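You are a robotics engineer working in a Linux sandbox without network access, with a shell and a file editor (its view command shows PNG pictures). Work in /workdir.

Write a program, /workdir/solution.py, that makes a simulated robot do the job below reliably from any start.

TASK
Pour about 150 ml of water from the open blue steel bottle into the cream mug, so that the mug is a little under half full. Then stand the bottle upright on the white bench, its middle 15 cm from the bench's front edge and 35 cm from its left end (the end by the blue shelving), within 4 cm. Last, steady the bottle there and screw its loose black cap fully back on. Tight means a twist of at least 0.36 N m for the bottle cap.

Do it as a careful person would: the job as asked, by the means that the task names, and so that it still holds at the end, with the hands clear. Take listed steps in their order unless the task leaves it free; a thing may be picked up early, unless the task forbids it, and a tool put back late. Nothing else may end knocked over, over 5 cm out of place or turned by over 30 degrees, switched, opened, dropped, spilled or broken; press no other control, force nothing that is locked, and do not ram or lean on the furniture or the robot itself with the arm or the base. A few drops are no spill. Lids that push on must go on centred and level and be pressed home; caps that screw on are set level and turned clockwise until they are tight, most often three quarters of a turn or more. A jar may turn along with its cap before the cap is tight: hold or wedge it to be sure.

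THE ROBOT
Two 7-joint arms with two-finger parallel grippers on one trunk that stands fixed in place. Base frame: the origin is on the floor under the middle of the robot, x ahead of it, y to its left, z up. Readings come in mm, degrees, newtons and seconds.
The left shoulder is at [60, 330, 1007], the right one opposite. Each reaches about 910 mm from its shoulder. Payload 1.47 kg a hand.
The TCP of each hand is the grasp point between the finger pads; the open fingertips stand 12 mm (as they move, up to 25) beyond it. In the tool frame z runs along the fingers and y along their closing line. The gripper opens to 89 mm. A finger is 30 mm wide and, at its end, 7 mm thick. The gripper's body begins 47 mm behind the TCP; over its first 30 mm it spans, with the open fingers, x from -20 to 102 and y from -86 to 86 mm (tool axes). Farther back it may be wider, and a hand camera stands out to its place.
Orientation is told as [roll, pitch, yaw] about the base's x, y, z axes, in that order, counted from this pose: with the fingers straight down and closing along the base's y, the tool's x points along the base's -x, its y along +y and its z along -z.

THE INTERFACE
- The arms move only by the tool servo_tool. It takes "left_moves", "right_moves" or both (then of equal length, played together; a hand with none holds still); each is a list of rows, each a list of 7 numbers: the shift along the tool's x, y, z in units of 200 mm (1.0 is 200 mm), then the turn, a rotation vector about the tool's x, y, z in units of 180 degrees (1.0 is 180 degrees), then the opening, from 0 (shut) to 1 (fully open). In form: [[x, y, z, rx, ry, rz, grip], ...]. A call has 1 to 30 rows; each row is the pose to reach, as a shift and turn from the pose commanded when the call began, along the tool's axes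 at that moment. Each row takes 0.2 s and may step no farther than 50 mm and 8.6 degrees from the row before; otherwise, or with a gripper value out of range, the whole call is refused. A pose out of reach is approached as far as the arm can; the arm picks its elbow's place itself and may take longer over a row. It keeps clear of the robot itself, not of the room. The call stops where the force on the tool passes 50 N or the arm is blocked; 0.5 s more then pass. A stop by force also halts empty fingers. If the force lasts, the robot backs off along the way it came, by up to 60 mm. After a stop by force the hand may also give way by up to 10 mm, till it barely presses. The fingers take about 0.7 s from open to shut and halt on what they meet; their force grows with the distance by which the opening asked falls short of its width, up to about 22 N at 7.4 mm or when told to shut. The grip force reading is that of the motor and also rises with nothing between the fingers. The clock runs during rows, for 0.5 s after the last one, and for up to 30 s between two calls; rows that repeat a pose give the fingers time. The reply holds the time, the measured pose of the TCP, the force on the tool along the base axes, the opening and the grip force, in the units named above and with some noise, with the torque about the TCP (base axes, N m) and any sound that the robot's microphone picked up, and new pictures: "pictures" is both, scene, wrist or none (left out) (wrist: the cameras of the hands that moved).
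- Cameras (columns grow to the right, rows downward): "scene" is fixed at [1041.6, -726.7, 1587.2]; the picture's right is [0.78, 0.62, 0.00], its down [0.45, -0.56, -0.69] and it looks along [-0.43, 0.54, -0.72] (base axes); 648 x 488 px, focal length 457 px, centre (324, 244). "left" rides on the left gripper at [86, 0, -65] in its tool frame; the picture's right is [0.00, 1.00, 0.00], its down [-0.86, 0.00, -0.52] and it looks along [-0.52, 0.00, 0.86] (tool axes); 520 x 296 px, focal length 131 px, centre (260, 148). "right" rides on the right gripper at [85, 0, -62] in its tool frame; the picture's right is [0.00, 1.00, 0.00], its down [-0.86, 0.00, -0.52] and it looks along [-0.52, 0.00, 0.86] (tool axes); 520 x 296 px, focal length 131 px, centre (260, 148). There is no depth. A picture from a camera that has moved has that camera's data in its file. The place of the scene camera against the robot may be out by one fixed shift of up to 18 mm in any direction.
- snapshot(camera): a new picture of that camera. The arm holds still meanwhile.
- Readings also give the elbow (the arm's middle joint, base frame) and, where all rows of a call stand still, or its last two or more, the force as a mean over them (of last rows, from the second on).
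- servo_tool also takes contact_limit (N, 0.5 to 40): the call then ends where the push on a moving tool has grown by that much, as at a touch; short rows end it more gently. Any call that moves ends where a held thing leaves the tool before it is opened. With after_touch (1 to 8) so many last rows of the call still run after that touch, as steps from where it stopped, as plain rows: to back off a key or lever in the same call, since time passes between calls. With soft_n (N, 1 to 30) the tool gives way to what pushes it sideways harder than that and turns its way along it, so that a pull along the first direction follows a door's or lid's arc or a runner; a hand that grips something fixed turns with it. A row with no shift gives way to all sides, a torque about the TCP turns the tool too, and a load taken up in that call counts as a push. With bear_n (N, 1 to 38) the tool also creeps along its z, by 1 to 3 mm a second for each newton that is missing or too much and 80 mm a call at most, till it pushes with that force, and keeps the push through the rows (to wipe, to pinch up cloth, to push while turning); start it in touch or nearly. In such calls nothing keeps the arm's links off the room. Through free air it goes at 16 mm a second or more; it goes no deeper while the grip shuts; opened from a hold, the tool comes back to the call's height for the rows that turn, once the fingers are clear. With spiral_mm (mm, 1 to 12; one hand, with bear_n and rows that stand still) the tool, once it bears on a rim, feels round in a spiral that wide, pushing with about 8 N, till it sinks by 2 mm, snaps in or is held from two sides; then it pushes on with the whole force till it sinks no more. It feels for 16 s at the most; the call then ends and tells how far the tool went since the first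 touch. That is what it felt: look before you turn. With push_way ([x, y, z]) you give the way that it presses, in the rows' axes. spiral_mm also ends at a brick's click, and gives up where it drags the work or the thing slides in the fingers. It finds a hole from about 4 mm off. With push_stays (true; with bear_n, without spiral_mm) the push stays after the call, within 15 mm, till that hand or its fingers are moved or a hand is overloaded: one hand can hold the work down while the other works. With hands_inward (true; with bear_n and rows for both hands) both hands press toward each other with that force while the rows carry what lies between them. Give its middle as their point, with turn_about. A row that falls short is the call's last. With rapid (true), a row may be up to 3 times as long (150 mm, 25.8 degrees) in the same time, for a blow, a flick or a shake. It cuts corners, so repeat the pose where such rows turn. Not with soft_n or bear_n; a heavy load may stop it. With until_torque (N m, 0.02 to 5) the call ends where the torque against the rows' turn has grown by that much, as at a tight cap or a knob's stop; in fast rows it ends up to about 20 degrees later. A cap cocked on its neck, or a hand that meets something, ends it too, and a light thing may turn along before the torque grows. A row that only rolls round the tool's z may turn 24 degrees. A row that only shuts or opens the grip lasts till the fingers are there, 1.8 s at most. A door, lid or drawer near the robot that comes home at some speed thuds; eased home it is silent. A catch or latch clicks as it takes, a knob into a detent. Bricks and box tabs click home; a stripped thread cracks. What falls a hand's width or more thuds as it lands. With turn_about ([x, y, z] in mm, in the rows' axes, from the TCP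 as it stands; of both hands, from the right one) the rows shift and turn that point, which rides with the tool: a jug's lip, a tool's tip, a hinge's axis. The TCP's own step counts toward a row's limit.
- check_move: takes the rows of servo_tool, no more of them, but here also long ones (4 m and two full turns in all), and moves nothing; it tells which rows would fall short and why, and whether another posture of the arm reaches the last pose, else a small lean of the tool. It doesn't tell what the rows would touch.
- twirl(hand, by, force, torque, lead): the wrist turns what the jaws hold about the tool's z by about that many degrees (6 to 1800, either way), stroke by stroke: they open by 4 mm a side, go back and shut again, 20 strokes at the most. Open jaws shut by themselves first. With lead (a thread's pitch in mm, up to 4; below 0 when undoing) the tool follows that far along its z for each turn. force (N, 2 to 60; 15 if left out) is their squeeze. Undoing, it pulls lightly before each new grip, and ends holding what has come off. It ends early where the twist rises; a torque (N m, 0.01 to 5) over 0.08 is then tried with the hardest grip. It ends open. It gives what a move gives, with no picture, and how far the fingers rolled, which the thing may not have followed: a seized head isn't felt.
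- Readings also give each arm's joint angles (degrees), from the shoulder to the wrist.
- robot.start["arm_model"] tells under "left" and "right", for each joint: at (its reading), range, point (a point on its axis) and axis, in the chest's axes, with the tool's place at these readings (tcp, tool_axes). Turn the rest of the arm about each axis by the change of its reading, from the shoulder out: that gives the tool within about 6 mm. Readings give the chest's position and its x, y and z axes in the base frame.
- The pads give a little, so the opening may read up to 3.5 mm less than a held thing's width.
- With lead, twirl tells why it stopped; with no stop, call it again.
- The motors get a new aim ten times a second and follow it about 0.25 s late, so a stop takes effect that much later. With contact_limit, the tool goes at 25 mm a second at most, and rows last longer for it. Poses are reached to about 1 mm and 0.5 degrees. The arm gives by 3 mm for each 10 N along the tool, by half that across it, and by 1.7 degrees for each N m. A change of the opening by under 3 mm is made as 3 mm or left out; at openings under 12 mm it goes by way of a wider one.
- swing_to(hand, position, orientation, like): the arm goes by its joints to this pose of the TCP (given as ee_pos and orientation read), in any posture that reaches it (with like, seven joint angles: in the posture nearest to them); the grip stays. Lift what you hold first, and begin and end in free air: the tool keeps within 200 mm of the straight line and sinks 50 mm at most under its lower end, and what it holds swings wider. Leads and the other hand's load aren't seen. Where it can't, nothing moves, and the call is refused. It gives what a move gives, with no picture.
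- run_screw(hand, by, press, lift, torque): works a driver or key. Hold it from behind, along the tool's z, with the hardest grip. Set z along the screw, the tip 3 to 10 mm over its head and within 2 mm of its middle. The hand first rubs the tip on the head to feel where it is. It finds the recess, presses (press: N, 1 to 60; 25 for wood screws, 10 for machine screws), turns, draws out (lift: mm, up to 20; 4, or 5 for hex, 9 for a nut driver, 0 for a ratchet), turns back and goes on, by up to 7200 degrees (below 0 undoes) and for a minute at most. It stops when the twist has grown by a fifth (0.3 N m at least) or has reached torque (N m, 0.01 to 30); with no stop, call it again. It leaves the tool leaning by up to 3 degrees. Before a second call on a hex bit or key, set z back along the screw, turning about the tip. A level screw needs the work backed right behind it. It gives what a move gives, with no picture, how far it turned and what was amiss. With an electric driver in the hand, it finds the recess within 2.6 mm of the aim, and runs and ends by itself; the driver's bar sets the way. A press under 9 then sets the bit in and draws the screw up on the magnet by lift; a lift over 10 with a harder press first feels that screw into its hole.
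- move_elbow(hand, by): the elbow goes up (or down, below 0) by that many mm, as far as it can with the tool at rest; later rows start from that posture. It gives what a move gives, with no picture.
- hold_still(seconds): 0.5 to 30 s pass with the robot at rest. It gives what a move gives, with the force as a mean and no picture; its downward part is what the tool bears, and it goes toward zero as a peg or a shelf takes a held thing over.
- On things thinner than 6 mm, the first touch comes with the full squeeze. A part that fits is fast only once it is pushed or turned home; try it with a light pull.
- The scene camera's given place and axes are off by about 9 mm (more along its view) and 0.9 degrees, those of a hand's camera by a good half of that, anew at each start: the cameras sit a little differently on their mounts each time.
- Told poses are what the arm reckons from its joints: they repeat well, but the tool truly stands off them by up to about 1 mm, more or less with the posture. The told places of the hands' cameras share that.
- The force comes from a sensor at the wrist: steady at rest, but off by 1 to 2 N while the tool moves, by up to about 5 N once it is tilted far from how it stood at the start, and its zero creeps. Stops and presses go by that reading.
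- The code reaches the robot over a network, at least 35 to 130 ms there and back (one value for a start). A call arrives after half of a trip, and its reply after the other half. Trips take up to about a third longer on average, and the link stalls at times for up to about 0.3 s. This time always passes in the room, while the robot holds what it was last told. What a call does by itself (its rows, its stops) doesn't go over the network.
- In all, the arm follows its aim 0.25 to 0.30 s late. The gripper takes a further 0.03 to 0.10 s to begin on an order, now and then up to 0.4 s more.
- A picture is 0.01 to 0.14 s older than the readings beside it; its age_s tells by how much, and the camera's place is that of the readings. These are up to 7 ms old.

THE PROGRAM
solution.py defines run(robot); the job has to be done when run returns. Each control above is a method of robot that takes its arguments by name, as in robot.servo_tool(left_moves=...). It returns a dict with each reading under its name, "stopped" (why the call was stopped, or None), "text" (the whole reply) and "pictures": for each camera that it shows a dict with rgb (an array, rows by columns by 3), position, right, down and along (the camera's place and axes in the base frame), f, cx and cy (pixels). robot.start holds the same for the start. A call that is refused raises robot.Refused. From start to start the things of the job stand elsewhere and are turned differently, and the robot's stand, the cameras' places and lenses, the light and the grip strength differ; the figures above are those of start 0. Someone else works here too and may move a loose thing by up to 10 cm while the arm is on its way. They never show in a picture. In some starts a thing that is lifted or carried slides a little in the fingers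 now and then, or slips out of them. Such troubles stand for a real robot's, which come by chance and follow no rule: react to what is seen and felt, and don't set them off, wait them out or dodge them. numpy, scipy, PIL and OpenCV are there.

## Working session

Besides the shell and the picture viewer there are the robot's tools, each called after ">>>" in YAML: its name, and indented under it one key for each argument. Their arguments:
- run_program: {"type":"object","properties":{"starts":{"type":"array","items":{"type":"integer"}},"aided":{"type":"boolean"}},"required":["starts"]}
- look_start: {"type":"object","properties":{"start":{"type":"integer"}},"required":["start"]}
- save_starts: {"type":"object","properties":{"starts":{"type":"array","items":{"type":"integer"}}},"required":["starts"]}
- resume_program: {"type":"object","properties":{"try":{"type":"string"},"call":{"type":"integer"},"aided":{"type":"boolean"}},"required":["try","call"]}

Start 0 reads:
time: 0.0
left_ee_pos: [359.0, 158.2, 1118.0]
left_orientation: [0.0, 0.0, 0.0]
left_force: [0.0, 0.0, 0.0]
left_wrist_torque: [0.0, 0.0, 0.0]
left_finger_gap: 88.8
left_grasp_force: 0.0
left_joint angles: [49.7, -26.0, -14.7, 116.1, -6.4, 89.1, -143.4]
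left_elbow: [17.1, 401.9, 1293.0]
right_ee_pos: [356.4, -161.9, 1192.3]
right_orientation: [0.0, 0.0, 0.0]
right_force: [0.0, 0.0, 0.0]
right_wrist_torque: [0.0, 0.0, 0.0]
right_finger_gap: 88.8
right_grasp_force: 0.1
right_joint angles: [66.0, -24.4, -24.9, 100.2, -10.3, 102.0, -139.1]
right_elbow: [48.1, -410.1, 1293.0]
chest position: [0.1, -0.1, 1006.8]
chest axes: [[1.0, -0.0002, 0.0], [0.0002, 1.0, 0.0], [0.0, 0.0, 1.0]]
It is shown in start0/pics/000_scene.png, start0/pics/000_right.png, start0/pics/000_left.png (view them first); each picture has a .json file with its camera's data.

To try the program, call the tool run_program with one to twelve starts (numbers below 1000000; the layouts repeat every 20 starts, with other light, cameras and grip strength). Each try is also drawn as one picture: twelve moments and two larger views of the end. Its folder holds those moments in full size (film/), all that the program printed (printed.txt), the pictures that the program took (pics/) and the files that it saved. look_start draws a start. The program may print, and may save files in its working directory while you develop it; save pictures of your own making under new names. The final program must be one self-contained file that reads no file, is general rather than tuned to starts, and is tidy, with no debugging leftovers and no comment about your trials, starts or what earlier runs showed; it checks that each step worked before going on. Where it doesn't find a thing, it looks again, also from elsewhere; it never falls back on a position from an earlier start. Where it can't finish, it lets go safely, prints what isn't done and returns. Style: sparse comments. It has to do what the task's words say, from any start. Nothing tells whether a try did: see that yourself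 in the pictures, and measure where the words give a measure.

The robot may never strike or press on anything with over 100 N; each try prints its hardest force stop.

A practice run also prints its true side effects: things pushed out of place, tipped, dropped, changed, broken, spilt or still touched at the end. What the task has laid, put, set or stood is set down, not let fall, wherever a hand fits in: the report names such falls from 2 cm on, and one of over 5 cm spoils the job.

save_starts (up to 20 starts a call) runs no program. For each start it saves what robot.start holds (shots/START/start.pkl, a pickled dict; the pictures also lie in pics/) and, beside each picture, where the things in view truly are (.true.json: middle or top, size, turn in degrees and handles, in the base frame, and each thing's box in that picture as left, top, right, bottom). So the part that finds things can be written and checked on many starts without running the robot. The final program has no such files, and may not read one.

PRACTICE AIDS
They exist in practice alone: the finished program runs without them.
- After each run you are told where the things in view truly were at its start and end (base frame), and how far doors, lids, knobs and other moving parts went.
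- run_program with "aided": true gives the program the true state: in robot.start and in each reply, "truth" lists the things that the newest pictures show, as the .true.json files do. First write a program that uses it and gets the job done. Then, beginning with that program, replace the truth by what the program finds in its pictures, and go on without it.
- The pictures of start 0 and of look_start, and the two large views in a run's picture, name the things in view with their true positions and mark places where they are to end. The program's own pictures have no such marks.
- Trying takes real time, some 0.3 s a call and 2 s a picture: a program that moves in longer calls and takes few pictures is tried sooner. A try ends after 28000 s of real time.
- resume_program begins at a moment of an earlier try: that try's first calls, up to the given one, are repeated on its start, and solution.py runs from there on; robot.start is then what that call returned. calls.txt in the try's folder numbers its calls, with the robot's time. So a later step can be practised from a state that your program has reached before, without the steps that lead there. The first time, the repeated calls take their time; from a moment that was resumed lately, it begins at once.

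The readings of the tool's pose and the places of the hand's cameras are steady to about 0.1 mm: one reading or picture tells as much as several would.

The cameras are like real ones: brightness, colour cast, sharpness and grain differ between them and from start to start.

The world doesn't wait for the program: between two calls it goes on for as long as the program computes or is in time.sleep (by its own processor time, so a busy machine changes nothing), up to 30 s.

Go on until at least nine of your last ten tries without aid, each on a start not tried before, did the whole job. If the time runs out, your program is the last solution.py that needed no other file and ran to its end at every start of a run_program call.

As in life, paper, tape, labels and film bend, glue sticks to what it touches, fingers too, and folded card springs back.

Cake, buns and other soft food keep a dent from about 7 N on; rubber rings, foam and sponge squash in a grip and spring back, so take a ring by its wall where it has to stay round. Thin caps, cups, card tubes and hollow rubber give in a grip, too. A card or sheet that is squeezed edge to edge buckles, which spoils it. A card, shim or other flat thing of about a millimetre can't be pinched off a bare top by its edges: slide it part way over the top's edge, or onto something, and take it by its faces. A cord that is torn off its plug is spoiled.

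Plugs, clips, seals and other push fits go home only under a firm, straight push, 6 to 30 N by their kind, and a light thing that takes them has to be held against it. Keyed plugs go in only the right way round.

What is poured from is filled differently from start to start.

```bash
cd /workdir; ls -laR . | head -50; cat start0/pics/*.json; nproc; free -g; python3 -V
```

```text
.:
total 16
drwxr-xr-x  4 agent agent 4096 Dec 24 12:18 .
drwxr-xr-x 22 root  root  4096 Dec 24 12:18 ..
drwxr-xr-x  2 agent agent 4096 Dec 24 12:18 pics
drwxr-xr-x  3 agent agent 4096 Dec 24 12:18 start0

./pics:
total 8
drwxr-xr-x 2 agent agent 4096 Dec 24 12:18 .
drwxr-xr-x 4 agent agent 4096 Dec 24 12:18 ..

./start0:
total 12
drwxr-xr-x 3 agent agent 4096 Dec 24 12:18 .
drwxr-xr-x 4 agent agent 4096 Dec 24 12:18 ..
drwxr-xr-x 2 agent agent 4096 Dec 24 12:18 pics

./start0/pics:
total 924
drwxr-xr-x 2 agent agent   4096 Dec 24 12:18 .
drwxr-xr-x 3 agent agent   4096 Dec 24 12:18 ..
-rw-r--r-- 1 agent agent    191 Jan  1  1970 000_left.json
-rw-r--r-- 1 agent agent 203366 Jan  1  1970 000_left.png
-rw-r--r-- 1 agent agent    191 Jan  1  1970 000_right.json
-rw-r--r-- 1 agent agent 205122 Jan  1  1970 000_right.png
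-rw-r--r-- 1 agent agent    195 Jan  1  1970 000_scene.json
-rw-r--r-- 1 agent agent 508448 Jan  1  1970 000_scene.png
{"position": [272.4, 158.5, 1182.7], "right": [-0.0009, 1.0, -0.0006], "down": [0.8556, 0.0011, 0.5177], "along": [0.5178, -0.0, -0.8556], "f": 130.9, "cx": 260.0, "cy": 148.0, "age_s": 0.02}{"position": [271.3, -161.8, 1254.6], "right": [-0.0001, 1.0, 0.0001], "down": [0.8562, 0.0, 0.5167], "along": [0.5167, 0.0002, -0.8562], "f": 130.9, "cx": 260.0, "cy": 148.0, "age_s": 0.051}{"position": [1041.6, -726.7, 1587.2], "right": [0.782, 0.6233, 0.0], "down": [0.4501, -0.5647, -0.6918], "along": [-0.4312, 0.541, -0.7221], "f": 457.4, "cx": 324.0, "cy": 244.0, "age_s": 0.085}2
               total        used        free      shared  buff/cache   available
Mem:               3           0           3           0           0           3
Swap:              0           0           0
Python 3.13.15
```

View /workdir/start0/pics/000_scene.png

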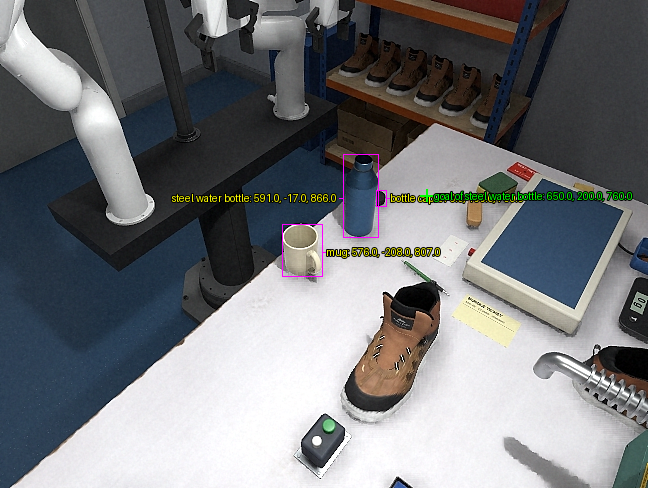

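View /workdir/start0/pics/000_right.png

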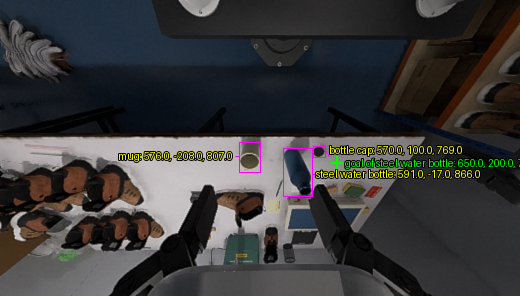

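View /workdir/start0/pics/000_left.png

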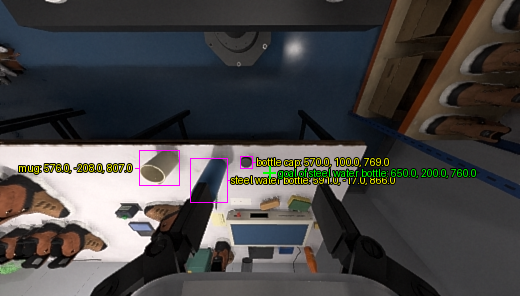

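>>> save_starts:
  starts: [0,1,2,3,4,5,6,7,8,9,10,11,12,13,14,15,16,17,18,19]

```text
shots/0: start.pkl, pics/000_scene.true.json, pics/000_right.true.json, pics/000_left.true.json
shots/1: start.pkl, pics/000_scene.true.json, pics/000_right.true.json, pics/000_left.true.json
shots/2: start.pkl, pics/000_scene.true.json, pics/000_right.true.json, pics/000_left.true.json
shots/3: start.pkl, pics/000_scene.true.json, pics/000_right.true.json, pics/000_left.true.json
shots/4: start.pkl, pics/000_scene.true.json, pics/000_right.true.json, pics/000_left.true.json
shots/5: start.pkl, pics/000_scene.true.json, pics/000_right.true.json, pics/000_left.true.json
shots/6: start.pkl, pics/000_scene.true.json, pics/000_right.true.json, pics/000_left.true.json
shots/7: start.pkl, pics/000_scene.true.json, pics/000_right.true.json, pics/000_left.true.json
shots/8: start.pkl, pics/000_scene.true.json, pics/000_right.true.json, pics/000_left.true.json
shots/9: start.pkl, pics/000_scene.true.json, pics/000_right.true.json, pics/000_left.true.json
shots/10: start.pkl, pics/000_scene.true.json, pics/000_right.true.json, pics/000_left.true.json
shots/11: start.pkl, pics/000_scene.true.json, pics/000_right.true.json, pics/000_left.true.json
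shots/12: start.pkl, pics/000_scene.true.json, pics/000_right.true.json, pics/000_left.true.json
shots/13: start.pkl, pics/000_scene.true.json, pics/000_right.true.json, pics/000_left.true.json
shots/14: start.pkl, pics/000_scene.true.json, pics/000_right.true.json, pics/000_left.true.json
shots/15: start.pkl, pics/000_scene.true.json, pics/000_right.true.json, pics/000_left.true.json
shots/16: start.pkl, pics/000_scene.true.json, pics/000_right.true.json, pics/000_left.true.json
shots/17: start.pkl, pics/000_scene.true.json, pics/000_right.true.json, pics/000_left.true.json
shots/18: start.pkl, pics/000_scene.true.json, pics/000_right.true.json, pics/000_left.true.json
shots/19: start.pkl, pics/000_scene.true.json, pics/000_right.true.json, pics/000_left.true.json
```

```bash
cd /workdir; ls shots/0 shots/0/pics; cat shots/0/pics/*.true.json; python3 -c "
import pickle,pprint
d=pickle.load(open('shots/0/start.pkl','rb'))
for k,v in d.items():
    if k=='pictures':
        for c,p in v.items(): print(c,{a:(b if a!='rgb' else b.shape) for a,b in p.items()})
    else: print(k); pprint.pprint(v,width=200)
"; pip list 2>/dev/null
```

```text
shots/0:
pics
start.pkl

shots/0/pics:
000_left.json
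000_left.png
000_left.true.json
000_right.json
000_right.png
000_right.true.json
000_scene.json
000_scene.png
000_scene.true.json
{"time_s": 0.0, "things": [{"name": "steel water bottle", "centre": [591.0, -17.0, 866.0], "size": [76.0, 76.0, 213.0], "yaw": 102.0, "tilt": 0, "foot_top_z": [760.0, 973.0], "box": [190, 158, 227, 202]}, {"name": "mug", "centre": [576.0, -208.0, 807.0], "size": [116.0, 78.0, 95.0], "yaw": -16.0, "tilt": 0, "foot_top_z": [760.0, 855.0], "handles": [[628.0, -223.0, 815.0]], "box": [139, 150, 179, 185]}, {"name": "white bench front", "top": [635.0, -20.0, 760.0], "size": [1100.0, 230.0], "yaw": -90.0}, {"name": "bottle cap", "centre": [570.0, 100.0, 769.0], "size": [46.0, 46.0, 18.0], "yaw": -90.0, "tilt": 0, "foot_top_z": [760.0, 778.0], "box": [240, 156, 252, 168]}]}{"time_s": 0.0, "things": [{"name": "steel water bottle", "centre": [591.0, -17.0, 866.0], "size": [76.0, 76.0, 213.0], "yaw": 102.0, "tilt": 0, "foot_top_z": [760.0, 973.0], "box": [283, 148, 312, 196]}, {"name": "mug", "centre": [576.0, -208.0, 807.0], "size": [116.0, 78.0, 95.0], "yaw": -16.0, "tilt": 0, "foot_top_z": [760.0, 855.0], "handles": [[628.0, -223.0, 815.0]], "box": [239, 142, 260, 172]}, {"name": "white bench front", "top": [635.0, -20.0, 760.0], "size": [1100.0, 230.0], "yaw": -90.0}, {"name": "bottle cap", "centre": [570.0, 100.0, 769.0], "size": [46.0, 46.0, 18.0], "yaw": -90.0, "tilt": 0, "foot_top_z": [760.0, 778.0], "box": [313, 146, 325, 157]}]}{"time_s": 0.0, "things": [{"name": "steel water bottle", "centre": [591.0, -17.0, 866.0], "size": [76.0, 76.0, 213.0], "yaw": 102.0, "tilt": 0, "foot_top_z": [760.0, 973.0], "box": [343, 154, 378, 237]}, {"name": "mug", "centre": [576.0, -208.0, 807.0], "size": [116.0, 78.0, 95.0], "yaw": -16.0, "tilt": 0, "foot_top_z":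 [760.0, 855.0], "handles": [[628.0, -223.0, 815.0]], "box": [282, 224, 322, 276]}, {"name": "white bench front", "top": [635.0, -20.0, 760.0], "size": [1100.0, 230.0], "yaw": -90.0}, {"name": "bottle cap", "centre": [570.0, 100.0, 769.0], "size": [46.0, 46.0, 18.0], "yaw": -90.0, "tilt": 0, "foot_top_z": [760.0, 778.0], "box": [376, 190, 386, 206]}]}stopped
None
text
('time: 0.0\n'
 'left_ee_pos: [359.0, 158.2, 1118.0]\n'
 'left_orientation: [0.0, 0.0, 0.0]\n'
 'left_force: [0.0, 0.0, 0.0]\n'
 'left_wrist_torque: [0.0, 0.0, 0.0]\n'
 'left_finger_gap: 88.8\n'
 'left_grasp_force: 0.0\n'
 'left_joint angles: [49.7, -26.0, -14.7, 116.1, -6.4, 89.1, -143.4]\n'
 'left_elbow: [17.1, 401.9, 1293.0]\n'
 'right_ee_pos: [356.4, -161.9, 1192.3]\n'
 'right_orientation: [0.0, 0.0, 0.0]\n'
 'right_force: [0.0, 0.0, 0.0]\n'
 'right_wrist_torque: [0.0, 0.0, 0.0]\n'
 'right_finger_gap: 88.8\n'
 'right_grasp_force: 0.1\n'
 'right_joint angles: [66.0, -24.4, -24.9, 100.2, -10.3, 102.0, -139.1]\n'
 'right_elbow: [48.1, -410.1, 1293.0]\n'
 'chest position: [0.1, -0.1, 1006.8]\n'
 'chest axes: [[1.0, -0.0002, 0.0], [0.0002, 1.0, 0.0], [0.0, 0.0, 1.0]]')
time
0.0
left_ee_pos
[359.0, 158.2, 1118.0]
left_orientation
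[0.0, 0.0, 0.0]
left_force
[0.0, 0.0, 0.0]
left_wrist_torque
[0.0, 0.0, 0.0]
left_finger_gap
88.8
left_grasp_force
0.0
left_joint angles
[49.7, -26.0, -14.7, 116.1, -6.4, 89.1, -143.4]
left_elbow
[17.1, 401.9, 1293.0]
right_ee_pos
[356.4, -161.9, 1192.3]
right_orientation
[0.0, 0.0, 0.0]
right_force
[0.0, 0.0, 0.0]
right_wrist_torque
[0.0, 0.0, 0.0]
right_finger_gap
88.8
right_grasp_force
0.1
right_joint angles
[66.0, -24.4, -24.9, 100.2, -10.3, 102.0, -139.1]
right_elbow
[48.1, -410.1, 1293.0]
chest position
[0.1, -0.1, 1006.8]
chest axes
[[1.0, -0.0002, 0.0], [0.0002, 1.0, 0.0], [0.0, 0.0, 1.0]]
scene {'position': array([1041.6, -726.7, 1587.2]), 'right': array([0.782 , 0.6233, 0.    ]), 'down': array([ 0.4501, -0.5647, -0.6918]), 'along': array([-0.4312,  0.541 , -0.7221]), 'f': 457.4, 'cx': 324.0, 'cy': 244.0, 'age_s': 0.085, 'rgb': (488, 648, 3)}
right {'position': array([ 271.3, -161.8, 1254.6]), 'right': array([-1.e-04,  1.e+00,  1.e-04]), 'down': array([0.8562, 0.    , 0.5167]), 'along': array([ 5.167e-01,  2.000e-04, -8.562e-01]), 'f': 130.9, 'cx': 260.0, 'cy': 148.0, 'age_s': 0.051, 'rgb': (296, 520, 3)}
left {'position': array([ 272.4,  158.5, 1182.7]), 'right': array([-9.e-04,  1.e+00, -6.e-04]), 'down': array([0.8556, 0.0011, 0.5177]), 'along': array([ 0.5178, -0.    , -0.8556]), 'f': 130.9, 'cx': 260.0, 'cy': 148.0, 'age_s': 0.02, 'rgb': (296, 520, 3)}
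arm_model
{'left': {'at': [49.7, -25.98, -14.66, 116.06, -6.36, 89.11, -143.41],
          'axis': [[0.0, 0.0, -1.0], [0.7627, 0.6468, 0.0], [0.2833, -0.334, -0.899], [0.5907, 0.7993, -0.1108], [-0.8032, 0.5956, 0.0143], [0.5956, 0.8033, -0.0001], [-0.0009, 0.0008, 1.0]],
          'point': [[60.0, 330.0, 0.0], [60.0, 330.0, 0.0], [-23.0, 427.9, 263.4], [16.7, 401.6, 285.6], [297.8, 203.9, 357.7], [297.8, 203.9, 357.7], [358.9, 158.6, 260.8]],
          'range': [[-175.0, 175.0], [-116.0, 118.0], [-175.0, 175.0], [-3.0, 181.0], [-175.0, 175.0], [-95.0, 178.0], [-175.0, 175.0]],
          'slides': [False, False, False, False, False, False, False],
          'tcp': [359.0, 158.4, 111.0],
          'tool_axes': [[-1.0, -0.0006, -0.0009], [-0.0006, 1.0, -0.0008], [0.0009, -0.0008, -1.0]]},
 'right': {'at': [65.95, -24.41, -24.95, 100.23, -10.26, 101.98, -139.15],
           'axis': [[0.0, 0.0, 1.0], [-0.9132, 0.4075, 0.0], [-0.1684, -0.3774, 0.9106], [-0.6715, 0.7202, 0.1743], [0.74, 0.6399, 0.2071], [-0.6541, 0.7564, 0.0001], [-0.0004, -0.0002, -1.0]],
           'point': [[60.0, -330.0, 0.0], [60.0, -330.0, 0.0], [10.7, -440.6, 266.8], [48.5, -410.0, 286.5], [299.1, -211.6, 432.0], [299.1, -211.6, 432.0], [356.5, -161.9, 335.0]],
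           'range': [[-175.0, 175.0], [-116.0, 118.0], [-175.0, 175.0], [-3.0, 181.0], [-175.0, 175.0], [-95.0, 178.0], [-175.0, 175.0]],
           'slides': [False, False, False, False, False, False, False],
           'tcp': [356.5, -162.0, 185.2],
           'tool_axes': [[-1.0, 0.0, 0.0004], [0.0, 1.0, -0.0002], [-0.0004, -0.0002, -1.0]]}}
```

```bash
cd /workdir; python3 -c "
import pickle,json
for s in range(20):
    d=pickle.load(open(f'shots/{s}/start.pkl','rb'))
    T={}
    for c in ['scene','left','right']:
        for t in json.load(open(f'shots/{s}/pics/000_{c}.true.json'))['things']: T[t['name']]=t
    print(s, d['left_ee_pos'], d['right_ee_pos'], d['chest position'], d['pictures']['scene']['position'], d['pictures']['scene']['f'], d['pictures']['left']['f'])
    for n,t in T.items(): print('    ',n,{k:v for k,v in t.items() if k not in('name','box','tilt')})
"
python3 -c "
from PIL import Image
for c,cols in [('scene',3),('left',4),('right',4)]:
    ims=[Image.open(f'shots/{s}/pics/000_{c}.png') for s in range(20)]
    w,h=ims[0].size
    for part in range(2 if c=='scene' else 1):
        sub=ims[part*12:(part+1)*12] if c=='scene' else ims
        rows=(len(sub)+cols-1)//cols
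        M=Image.new('RGB',(w*cols,h*rows))
        for i,im in enumerate(sub): M.paste(im,((i%cols)*w,(i//cols)*h))
        M.save(f'/tmp/m_{c}{part}.png')
"; python3 -c "import numpy,scipy,cv2,PIL;print(numpy.__version__,scipy.__version__,cv2.__version__,PIL.__version__)"; python3 -c "import matplotlib"
```

```text
0 [359.0, 158.2, 1118.0] [356.4, -161.9, 1192.3] [0.1, -0.1, 1006.8] [1041.6 -726.7 1587.2] 457.4 130.9
     steel water bottle {'centre': [591.0, -17.0, 866.0], 'size': [76.0, 76.0, 213.0], 'yaw': 102.0, 'foot_top_z': [760.0, 973.0]}
     mug {'centre': [576.0, -208.0, 807.0], 'size': [116.0, 78.0, 95.0], 'yaw': -16.0, 'foot_top_z': [760.0, 855.0], 'handles': [[628.0, -223.0, 815.0]]}
     white bench front {'top': [635.0, -20.0, 760.0], 'size': [1100.0, 230.0], 'yaw': -90.0}
     bottle cap {'centre': [570.0, 100.0, 769.0], 'size': [46.0, 46.0, 18.0], 'yaw': -90.0, 'foot_top_z': [760.0, 778.0]}
1 [458.0, 67.1, 1169.8] [319.3, -227.0, 1149.1] [0.1, 0.1, 1007.1] [ 748.5  -31.6 2023.2] 590.7 130.9
     steel water bottle {'centre': [618.0, -125.0, 866.0], 'size': [76.0, 76.0, 213.0], 'yaw': -135.0, 'foot_top_z': [760.0, 973.0]}
     mug {'centre': [681.0, -431.0, 807.0], 'size': [116.0, 78.0, 95.0], 'yaw': -3.0, 'foot_top_z': [760.0, 855.0], 'handles': [[734.0, -434.0, 815.0]]}
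     white bench front {'top': [635.0, -70.0, 760.0], 'size': [1100.0, 230.0], 'yaw': -90.0}
     bottle cap {'centre': [570.0, 50.0, 769.0], 'size': [46.0, 46.0, 18.0], 'yaw': -90.0, 'foot_top_z': [760.0, 778.0]}
2 [337.8, 198.2, 1118.1] [365.4, -141.1, 1198.3] [-0.1, -0.0, 1007.1] [ 686.6   18.3 2025.5] 600.0 130.9
     steel water bottle {'centre': [632.0, 78.0, 866.0], 'size': [76.0, 76.0, 213.0], 'yaw': -147.0, 'foot_top_z': [760.0, 973.0]}
     mug {'centre': [555.0, -202.0, 807.0], 'size': [116.0, 78.0, 95.0], 'yaw': -30.0, 'foot_top_z': [760.0, 855.0], 'handles': [[602.0, -229.0, 815.0]]}
     white bench front {'top': [585.0, -20.0, 760.0], 'size': [1100.0, 230.0], 'yaw': -90.0}
     bottle cap {'centre': [520.0, 100.0, 769.0], 'size': [46.0, 46.0, 18.0], 'yaw': -90.0, 'foot_top_z': [760.0, 778.0]}
3 [360.6, 153.2, 1107.8] [371.3, -123.5, 1140.8] [-0.2, 0.2, 1006.8] [ 776.3  -59.4 2016.9] 636.9 130.9
     steel water bottle {'centre': [645.0, -23.0, 866.0], 'size': [76.0, 76.0, 213.0], 'yaw': -150.0, 'foot_top_z': [760.0, 973.0]}
     mug {'centre': [660.0, -174.0, 807.0], 'size': [116.0, 78.0, 95.0], 'yaw': -39.0, 'foot_top_z': [760.0, 855.0], 'handles': [[702.0, -208.0, 815.0]]}
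     white bench front {'top': [635.0, -20.0, 760.0], 'size': [1100.0, 230.0], 'yaw': -90.0}
     bottle cap {'centre': [570.0, 100.0, 769.0], 'size': [46.0, 46.0, 18.0], 'yaw': -90.0, 'foot_top_z': [760.0, 778.0]}
4 [354.0, 167.9, 1194.0] [358.4, -157.8, 1162.4] [0.1, -0.1, 1006.9] [ 800.6   24.6 2019.2] 629.3 130.9
     steel water bottle {'centre': [775.0, -38.0, 866.0], 'size': [76.0, 76.0, 213.0], 'yaw': -87.0, 'foot_top_z': [760.0, 973.0]}
     mug {'centre': [677.0, -182.0, 807.0], 'size': [116.0, 78.0, 95.0], 'yaw': 96.0, 'foot_top_z': [760.0, 855.0], 'handles': [[671.0, -129.0, 815.0]]}
     white bench front {'top': [685.0, -70.0, 760.0], 'size': [1100.0, 230.0], 'yaw': -90.0}
5 [364.2, 142.6, 1161.0] [380.3, -93.0, 1132.5] [-0.1, 0.0, 1007.1] [ 637.3  118.  2034.4] 449.1 130.9
     steel water bottle {'centre': [782.0, 44.0, 866.0], 'size': [76.0, 76.0, 213.0], 'yaw': 179.0, 'foot_top_z': [760.0, 973.0]}
     mug {'centre': [622.0, -129.0, 807.0], 'size': [116.0, 78.0, 95.0], 'yaw': 29.0, 'foot_top_z': [760.0, 855.0], 'handles': [[668.0, -103.0, 815.0]]}
     white bench front {'top': [685.0, -20.0, 760.0], 'size': [1100.0, 230.0], 'yaw': -90.0}
6 [387.4, 59.0, 1208.9] [349.7, -176.2, 1170.0] [-0.1, 0.2, 1007.0] [ 501.2 -353.  2006.8] 507.2 130.9
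     steel water bottle {'centre': [564.0, -194.0, 866.0], 'size': [76.0, 76.0, 213.0], 'yaw': 103.0, 'foot_top_z': [760.0, 973.0]}
     mug {'centre': [666.0, -200.0, 807.0], 'size': [116.0, 78.0, 95.0], 'yaw': 89.0, 'foot_top_z': [760.0, 855.0], 'handles': [[667.0, -147.0, 815.0]]}
     white bench front {'top': [635.0, -70.0, 760.0], 'size': [1100.0, 230.0], 'yaw': -90.0}
7 [348.2, 178.9, 1174.7] [374.7, -114.6, 1183.5] [0.2, 0.0, 1007.1] [ 801.1  901.9 1545.5] 467.1 130.9
     steel water bottle {'centre': [592.0, -77.0, 866.0], 'size': [76.0, 76.0, 213.0], 'yaw': -163.0, 'foot_top_z': [760.0, 973.0]}
     mug {'centre': [756.0, 98.0, 807.0], 'size': [116.0, 78.0, 95.0], 'yaw': 71.0, 'foot_top_z': [760.0, 855.0], 'handles': [[774.0, 148.0, 815.0]]}
     white bench front {'top': [685.0, 30.0, 760.0], 'size': [1100.0, 230.0], 'yaw': -90.0}
8 [345.8, 183.9, 1112.8] [375.0, -113.9, 1121.3] [0.0, 0.1, 1006.9] [1306.   210.9 1610.7] 529.2 130.9
     steel water bottle {'centre': [519.0, 1.0, 866.0], 'size': [76.0, 76.0, 213.0], 'yaw': -174.0, 'foot_top_z': [760.0, 973.0]}
     mug {'centre': [513.0, -269.0, 807.0], 'size': [116.0, 78.0, 95.0], 'yaw': -154.0, 'foot_top_z': [760.0, 855.0], 'handles': [[465.0, -292.0, 815.0]]}
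     white bench front {'top': [585.0, -20.0, 760.0], 'size': [1100.0, 230.0], 'yaw': -90.0}
     bottle cap {'centre': [520.0, 100.0, 769.0], 'size': [46.0, 46.0, 18.0], 'yaw': -90.0, 'foot_top_z': [760.0, 778.0]}
9 [381.0, 90.6, 1179.1] [354.4, -167.1, 1117.3] [0.2, -0.2, 1007.1] [ 732.8 -263.6 1996.5] 537.2 130.9
     steel water bottle {'centre': [720.0, -141.0, 866.0], 'size': [76.0, 76.0, 213.0], 'yaw': 74.0, 'foot_top_z': [760.0, 973.0]}
     mug {'centre': [688.0, -435.0, 807.0], 'size': [116.0, 78.0, 95.0], 'yaw': -142.0, 'foot_top_z': [760.0, 855.0], 'handles': [[646.0, -469.0, 815.0]]}
     white bench front {'top': [635.0, -20.0, 760.0], 'size': [1100.0, 230.0], 'yaw': -90.0}
     bottle cap {'centre': [570.0, 100.0, 769.0], 'size': [46.0, 46.0, 18.0], 'yaw': -90.0, 'foot_top_z': [760.0, 778.0]}
10 [367.4, 134.8, 1153.0] [374.3, -114.4, 1211.4] [0.1, 0.0, 1007.1] [ 584.9 -153.4 2028.4] 447.0 130.9
     steel water bottle {'centre': [638.0, -61.0, 866.0], 'size': [76.0, 76.0, 213.0], 'yaw': -3.0, 'foot_top_z': [760.0, 973.0]}
     mug {'centre': [644.0, -201.0, 807.0], 'size': [116.0, 78.0, 95.0], 'yaw': 168.0, 'foot_top_z': [760.0, 855.0], 'handles': [[592.0, -190.0, 815.0]]}
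     white bench front {'top': [635.0, 30.0, 760.0], 'size': [1100.0, 230.0], 'yaw': -90.0}
     bottle cap {'centre': [570.0, 150.0, 769.0], 'size': [46.0, 46.0, 18.0], 'yaw': -90.0, 'foot_top_z': [760.0, 778.0]}
11 [349.0, 176.6, 1199.3] [345.3, -184.8, 1121.6] [-0.1, -0.0, 1007.0] [ 628.3  -53.1 2039.5] 631.9 130.9
     steel water bottle {'centre': [606.0, -52.0, 866.0], 'size': [76.0, 76.0, 213.0], 'yaw': -40.0, 'foot_top_z': [760.0, 973.0]}
     mug {'centre': [721.0, -200.0, 807.0], 'size': [116.0, 78.0, 95.0], 'yaw': 88.0, 'foot_top_z': [760.0, 855.0], 'handles': [[723.0, -147.0, 815.0]]}
     white bench front {'top': [635.0, -20.0, 760.0], 'size': [1100.0, 230.0], 'yaw': -90.0}
12 [364.5, 143.3, 1126.8] [374.0, -117.0, 1142.9] [0.0, 0.2, 1006.8] [ 595.1  209.  2022.3] 468.8 130.9
     steel water bottle {'centre': [662.0, 56.0, 866.0], 'size': [76.0, 76.0, 213.0], 'yaw': -137.0, 'foot_top_z': [760.0, 973.0]}
     mug {'centre': [556.0, -268.0, 807.0], 'size': [116.0, 78.0, 95.0], 'yaw': 56.0, 'foot_top_z': [760.0, 855.0], 'handles': [[586.0, -224.0, 815.0]]}
     white bench front {'top': [635.0, -20.0, 760.0], 'size': [1100.0, 230.0], 'yaw': -90.0}
     bottle cap {'centre': [570.0, 100.0, 769.0], 'size': [46.0, 46.0, 18.0], 'yaw': -90.0, 'foot_top_z': [760.0, 778.0]}
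13 [381.2, 87.9, 1174.5] [335.8, -201.7, 1141.9] [0.1, -0.0, 1007.0] [ 726.2 -230.6 2006.8] 543.1 130.9
     steel water bottle {'centre': [633.0, -191.0, 866.0], 'size': [76.0, 76.0, 213.0], 'yaw': -10.0, 'foot_top_z': [760.0, 973.0]}
     mug {'centre': [509.0, -178.0, 807.0], 'size': [116.0, 78.0, 95.0], 'yaw': -4.0, 'foot_top_z': [760.0, 855.0], 'handles': [[562.0, -181.0, 815.0]]}
     white bench front {'top': [585.0, -70.0, 760.0], 'size': [1100.0, 230.0], 'yaw': -90.0}
     bottle cap {'centre': [520.0, 50.0, 769.0], 'size': [46.0, 46.0, 18.0], 'yaw': -90.0, 'foot_top_z': [760.0, 778.0]}
14 [372.5, 274.7, 1118.0] [458.2, -71.0, 1145.9] [0.1, -0.1, 1006.9] [ 642.3  203.3 2015.6] 581.5 130.9
     steel water bottle {'centre': [575.0, 231.0, 866.0], 'size': [76.0, 76.0, 213.0], 'yaw': -155.0, 'foot_top_z': [760.0, 973.0]}
     mug {'centre': [613.0, -12.0, 807.0], 'size': [116.0, 78.0, 95.0], 'yaw': 31.0, 'foot_top_z': [760.0, 855.0], 'handles': [[659.0, 16.0, 815.0]]}
     white bench front {'top': [635.0, -20.0, 760.0], 'size': [1100.0, 230.0], 'yaw': -90.0}
     bottle cap {'centre': [570.0, 100.0, 769.0], 'size': [46.0, 46.0, 18.0], 'yaw': -90.0, 'foot_top_z': [760.0, 778.0]}
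15 [383.9, 77.1, 1161.0] [349.7, -176.1, 1174.6] [0.0, -0.0, 1007.1] [ 688.2 -910.1 1524.1] 466.7 130.9
     steel water bottle {'centre': [488.0, -119.0, 866.0], 'size': [76.0, 76.0, 213.0], 'yaw': 58.0, 'foot_top_z': [760.0, 973.0]}
     mug {'centre': [654.0, -278.0, 807.0], 'size': [116.0, 78.0, 95.0], 'yaw': 87.0, 'foot_top_z': [760.0, 855.0], 'handles': [[656.0, -225.0, 815.0]]}
     white bench front {'top': [585.0, -20.0, 760.0], 'size': [1100.0, 230.0], 'yaw': -90.0}
     bottle cap {'centre': [520.0, 100.0, 769.0], 'size': [46.0, 46.0, 18.0], 'yaw': -90.0, 'foot_top_z': [760.0, 778.0]}
16 [315.6, -55.9, 1164.2] [384.4, -512.7, 1125.8] [-0.1, 0.2, 1007.2] [ 930.4 -717.5 1781. ] 535.5 130.9
     steel water bottle {'centre': [334.0, -383.0, 866.0], 'size': [76.0, 76.0, 213.0], 'yaw': -134.0, 'foot_top_z': [760.0, 973.0]}
     mug {'centre': [142.0, -794.0, 807.0], 'size': [116.0, 78.0, 95.0], 'yaw': -161.0, 'foot_top_z': [760.0, 855.0], 'handles': [[92.0, -812.0, 815.0]]}
     white bench front {'top': [400.0, -428.0, 760.0], 'size': [1100.0, 230.0], 'yaw': -135.0}
     boot tongue {'centre': [376.0, -776.0, 868.0], 'handles': [[382.0, -765.0, 906.0]], 'moves': 'turns', 'axis': [0.75, -0.66, 0.0], 'pivot': [354.0, -805.0, 823.0], 'now': -0.0, 'shut_open': [0.0, 75.0]}
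     pen {'centre': [495.0, -580.0, 765.0], 'size': [142.0, 12.0, 10.0], 'yaw': -55.0, 'foot_top_z': [760.0, 770.0]}
     detector switch {'centre': [614.0, -543.0, 796.0], 'handles': [[613.0, -542.0, 796.0]], 'moves': 'slides', 'axis': [-0.71, -0.71, 0.0], 'now': 0.0, 'shut_open': [0.0, 16.0]}
     boot upper {'centre': [381.0, -777.0, 827.0], 'size': [295.0, 120.0, 134.0], 'yaw': -131.0, 'foot_top_z': [760.0, 894.0]}
     sticker backing card {'centre': [583.0, -498.0, 761.0], 'size': [100.0, 50.0, 1.0], 'yaw': -135.0, 'foot_top_z': [760.0, 761.0]}
     bottle cap {'centre': [438.0, -297.0, 769.0], 'size': [46.0, 46.0, 18.0], 'yaw': -135.0, 'foot_top_z': [760.0, 778.0]}
17 [339.2, 196.8, 1155.7] [372.0, -122.3, 1196.3] [0.1, 0.2, 1007.0] [ 659.2  -29.4 2030.9] 612.6 130.9
     steel water bottle {'centre': [662.0, 136.0, 866.0], 'size': [76.0, 76.0, 213.0], 'yaw': -87.0, 'foot_top_z': [760.0, 973.0]}
     mug {'centre': [575.0, -120.0, 807.0], 'size': [116.0, 78.0, 95.0], 'yaw': 28.0, 'foot_top_z': [760.0, 855.0], 'handles': [[622.0, -94.0, 815.0]]}
     white bench front {'top': [585.0, -20.0, 760.0], 'size': [1100.0, 230.0], 'yaw': -90.0}
     bottle cap {'centre': [520.0, 100.0, 769.0], 'size': [46.0, 46.0, 18.0], 'yaw': -90.0, 'foot_top_z': [760.0, 778.0]}
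18 [383.5, 79.1, 1170.7] [319.5, -226.8, 1205.5] [0.1, -0.1, 1007.1] [ 584.1 -160.6 2050.6] 571.1 130.9
     steel water bottle {'centre': [608.0, -182.0, 866.0], 'size': [76.0, 76.0, 213.0], 'yaw': -126.0, 'foot_top_z': [760.0, 973.0]}
     mug {'centre': [707.0, -307.0, 807.0], 'size': [116.0, 78.0, 95.0], 'yaw': -2.0, 'foot_top_z': [760.0, 855.0], 'handles': [[760.0, -308.0, 815.0]]}
     white bench front {'top': [685.0, -70.0, 760.0], 'size': [1100.0, 230.0], 'yaw': -90.0}
19 [369.3, 129.9, 1160.2] [372.9, -119.1, 1112.4] [0.1, -0.0, 1007.1] [ 517.8   43.6 2039. ] 429.0 130.9
     steel water bottle {'centre': [629.0, 42.0, 866.0], 'size': [76.0, 76.0, 213.0], 'yaw': -26.0, 'foot_top_z': [760.0, 973.0]}
     mug {'centre': [567.0, -361.0, 807.0], 'size': [116.0, 78.0, 95.0], 'yaw': -120.0, 'foot_top_z': [760.0, 855.0], 'handles': [[540.0, -407.0, 815.0]]}
     white bench front {'top': [585.0, -70.0, 760.0], 'size': [1100.0, 230.0], 'yaw': -90.0}
     bottle cap {'centre': [520.0, 50.0, 769.0], 'size': [46.0, 46.0, 18.0], 'yaw': -90.0, 'foot_top_z': [760.0, 778.0]}
2.3.5 1.16.1 4.12.0 12.3.0Traceback (most recent call last):
  File "<string>", line 1, in <module>
    import matplotlib
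ModuleNotFoundError: No module named 'matplotlib'
```

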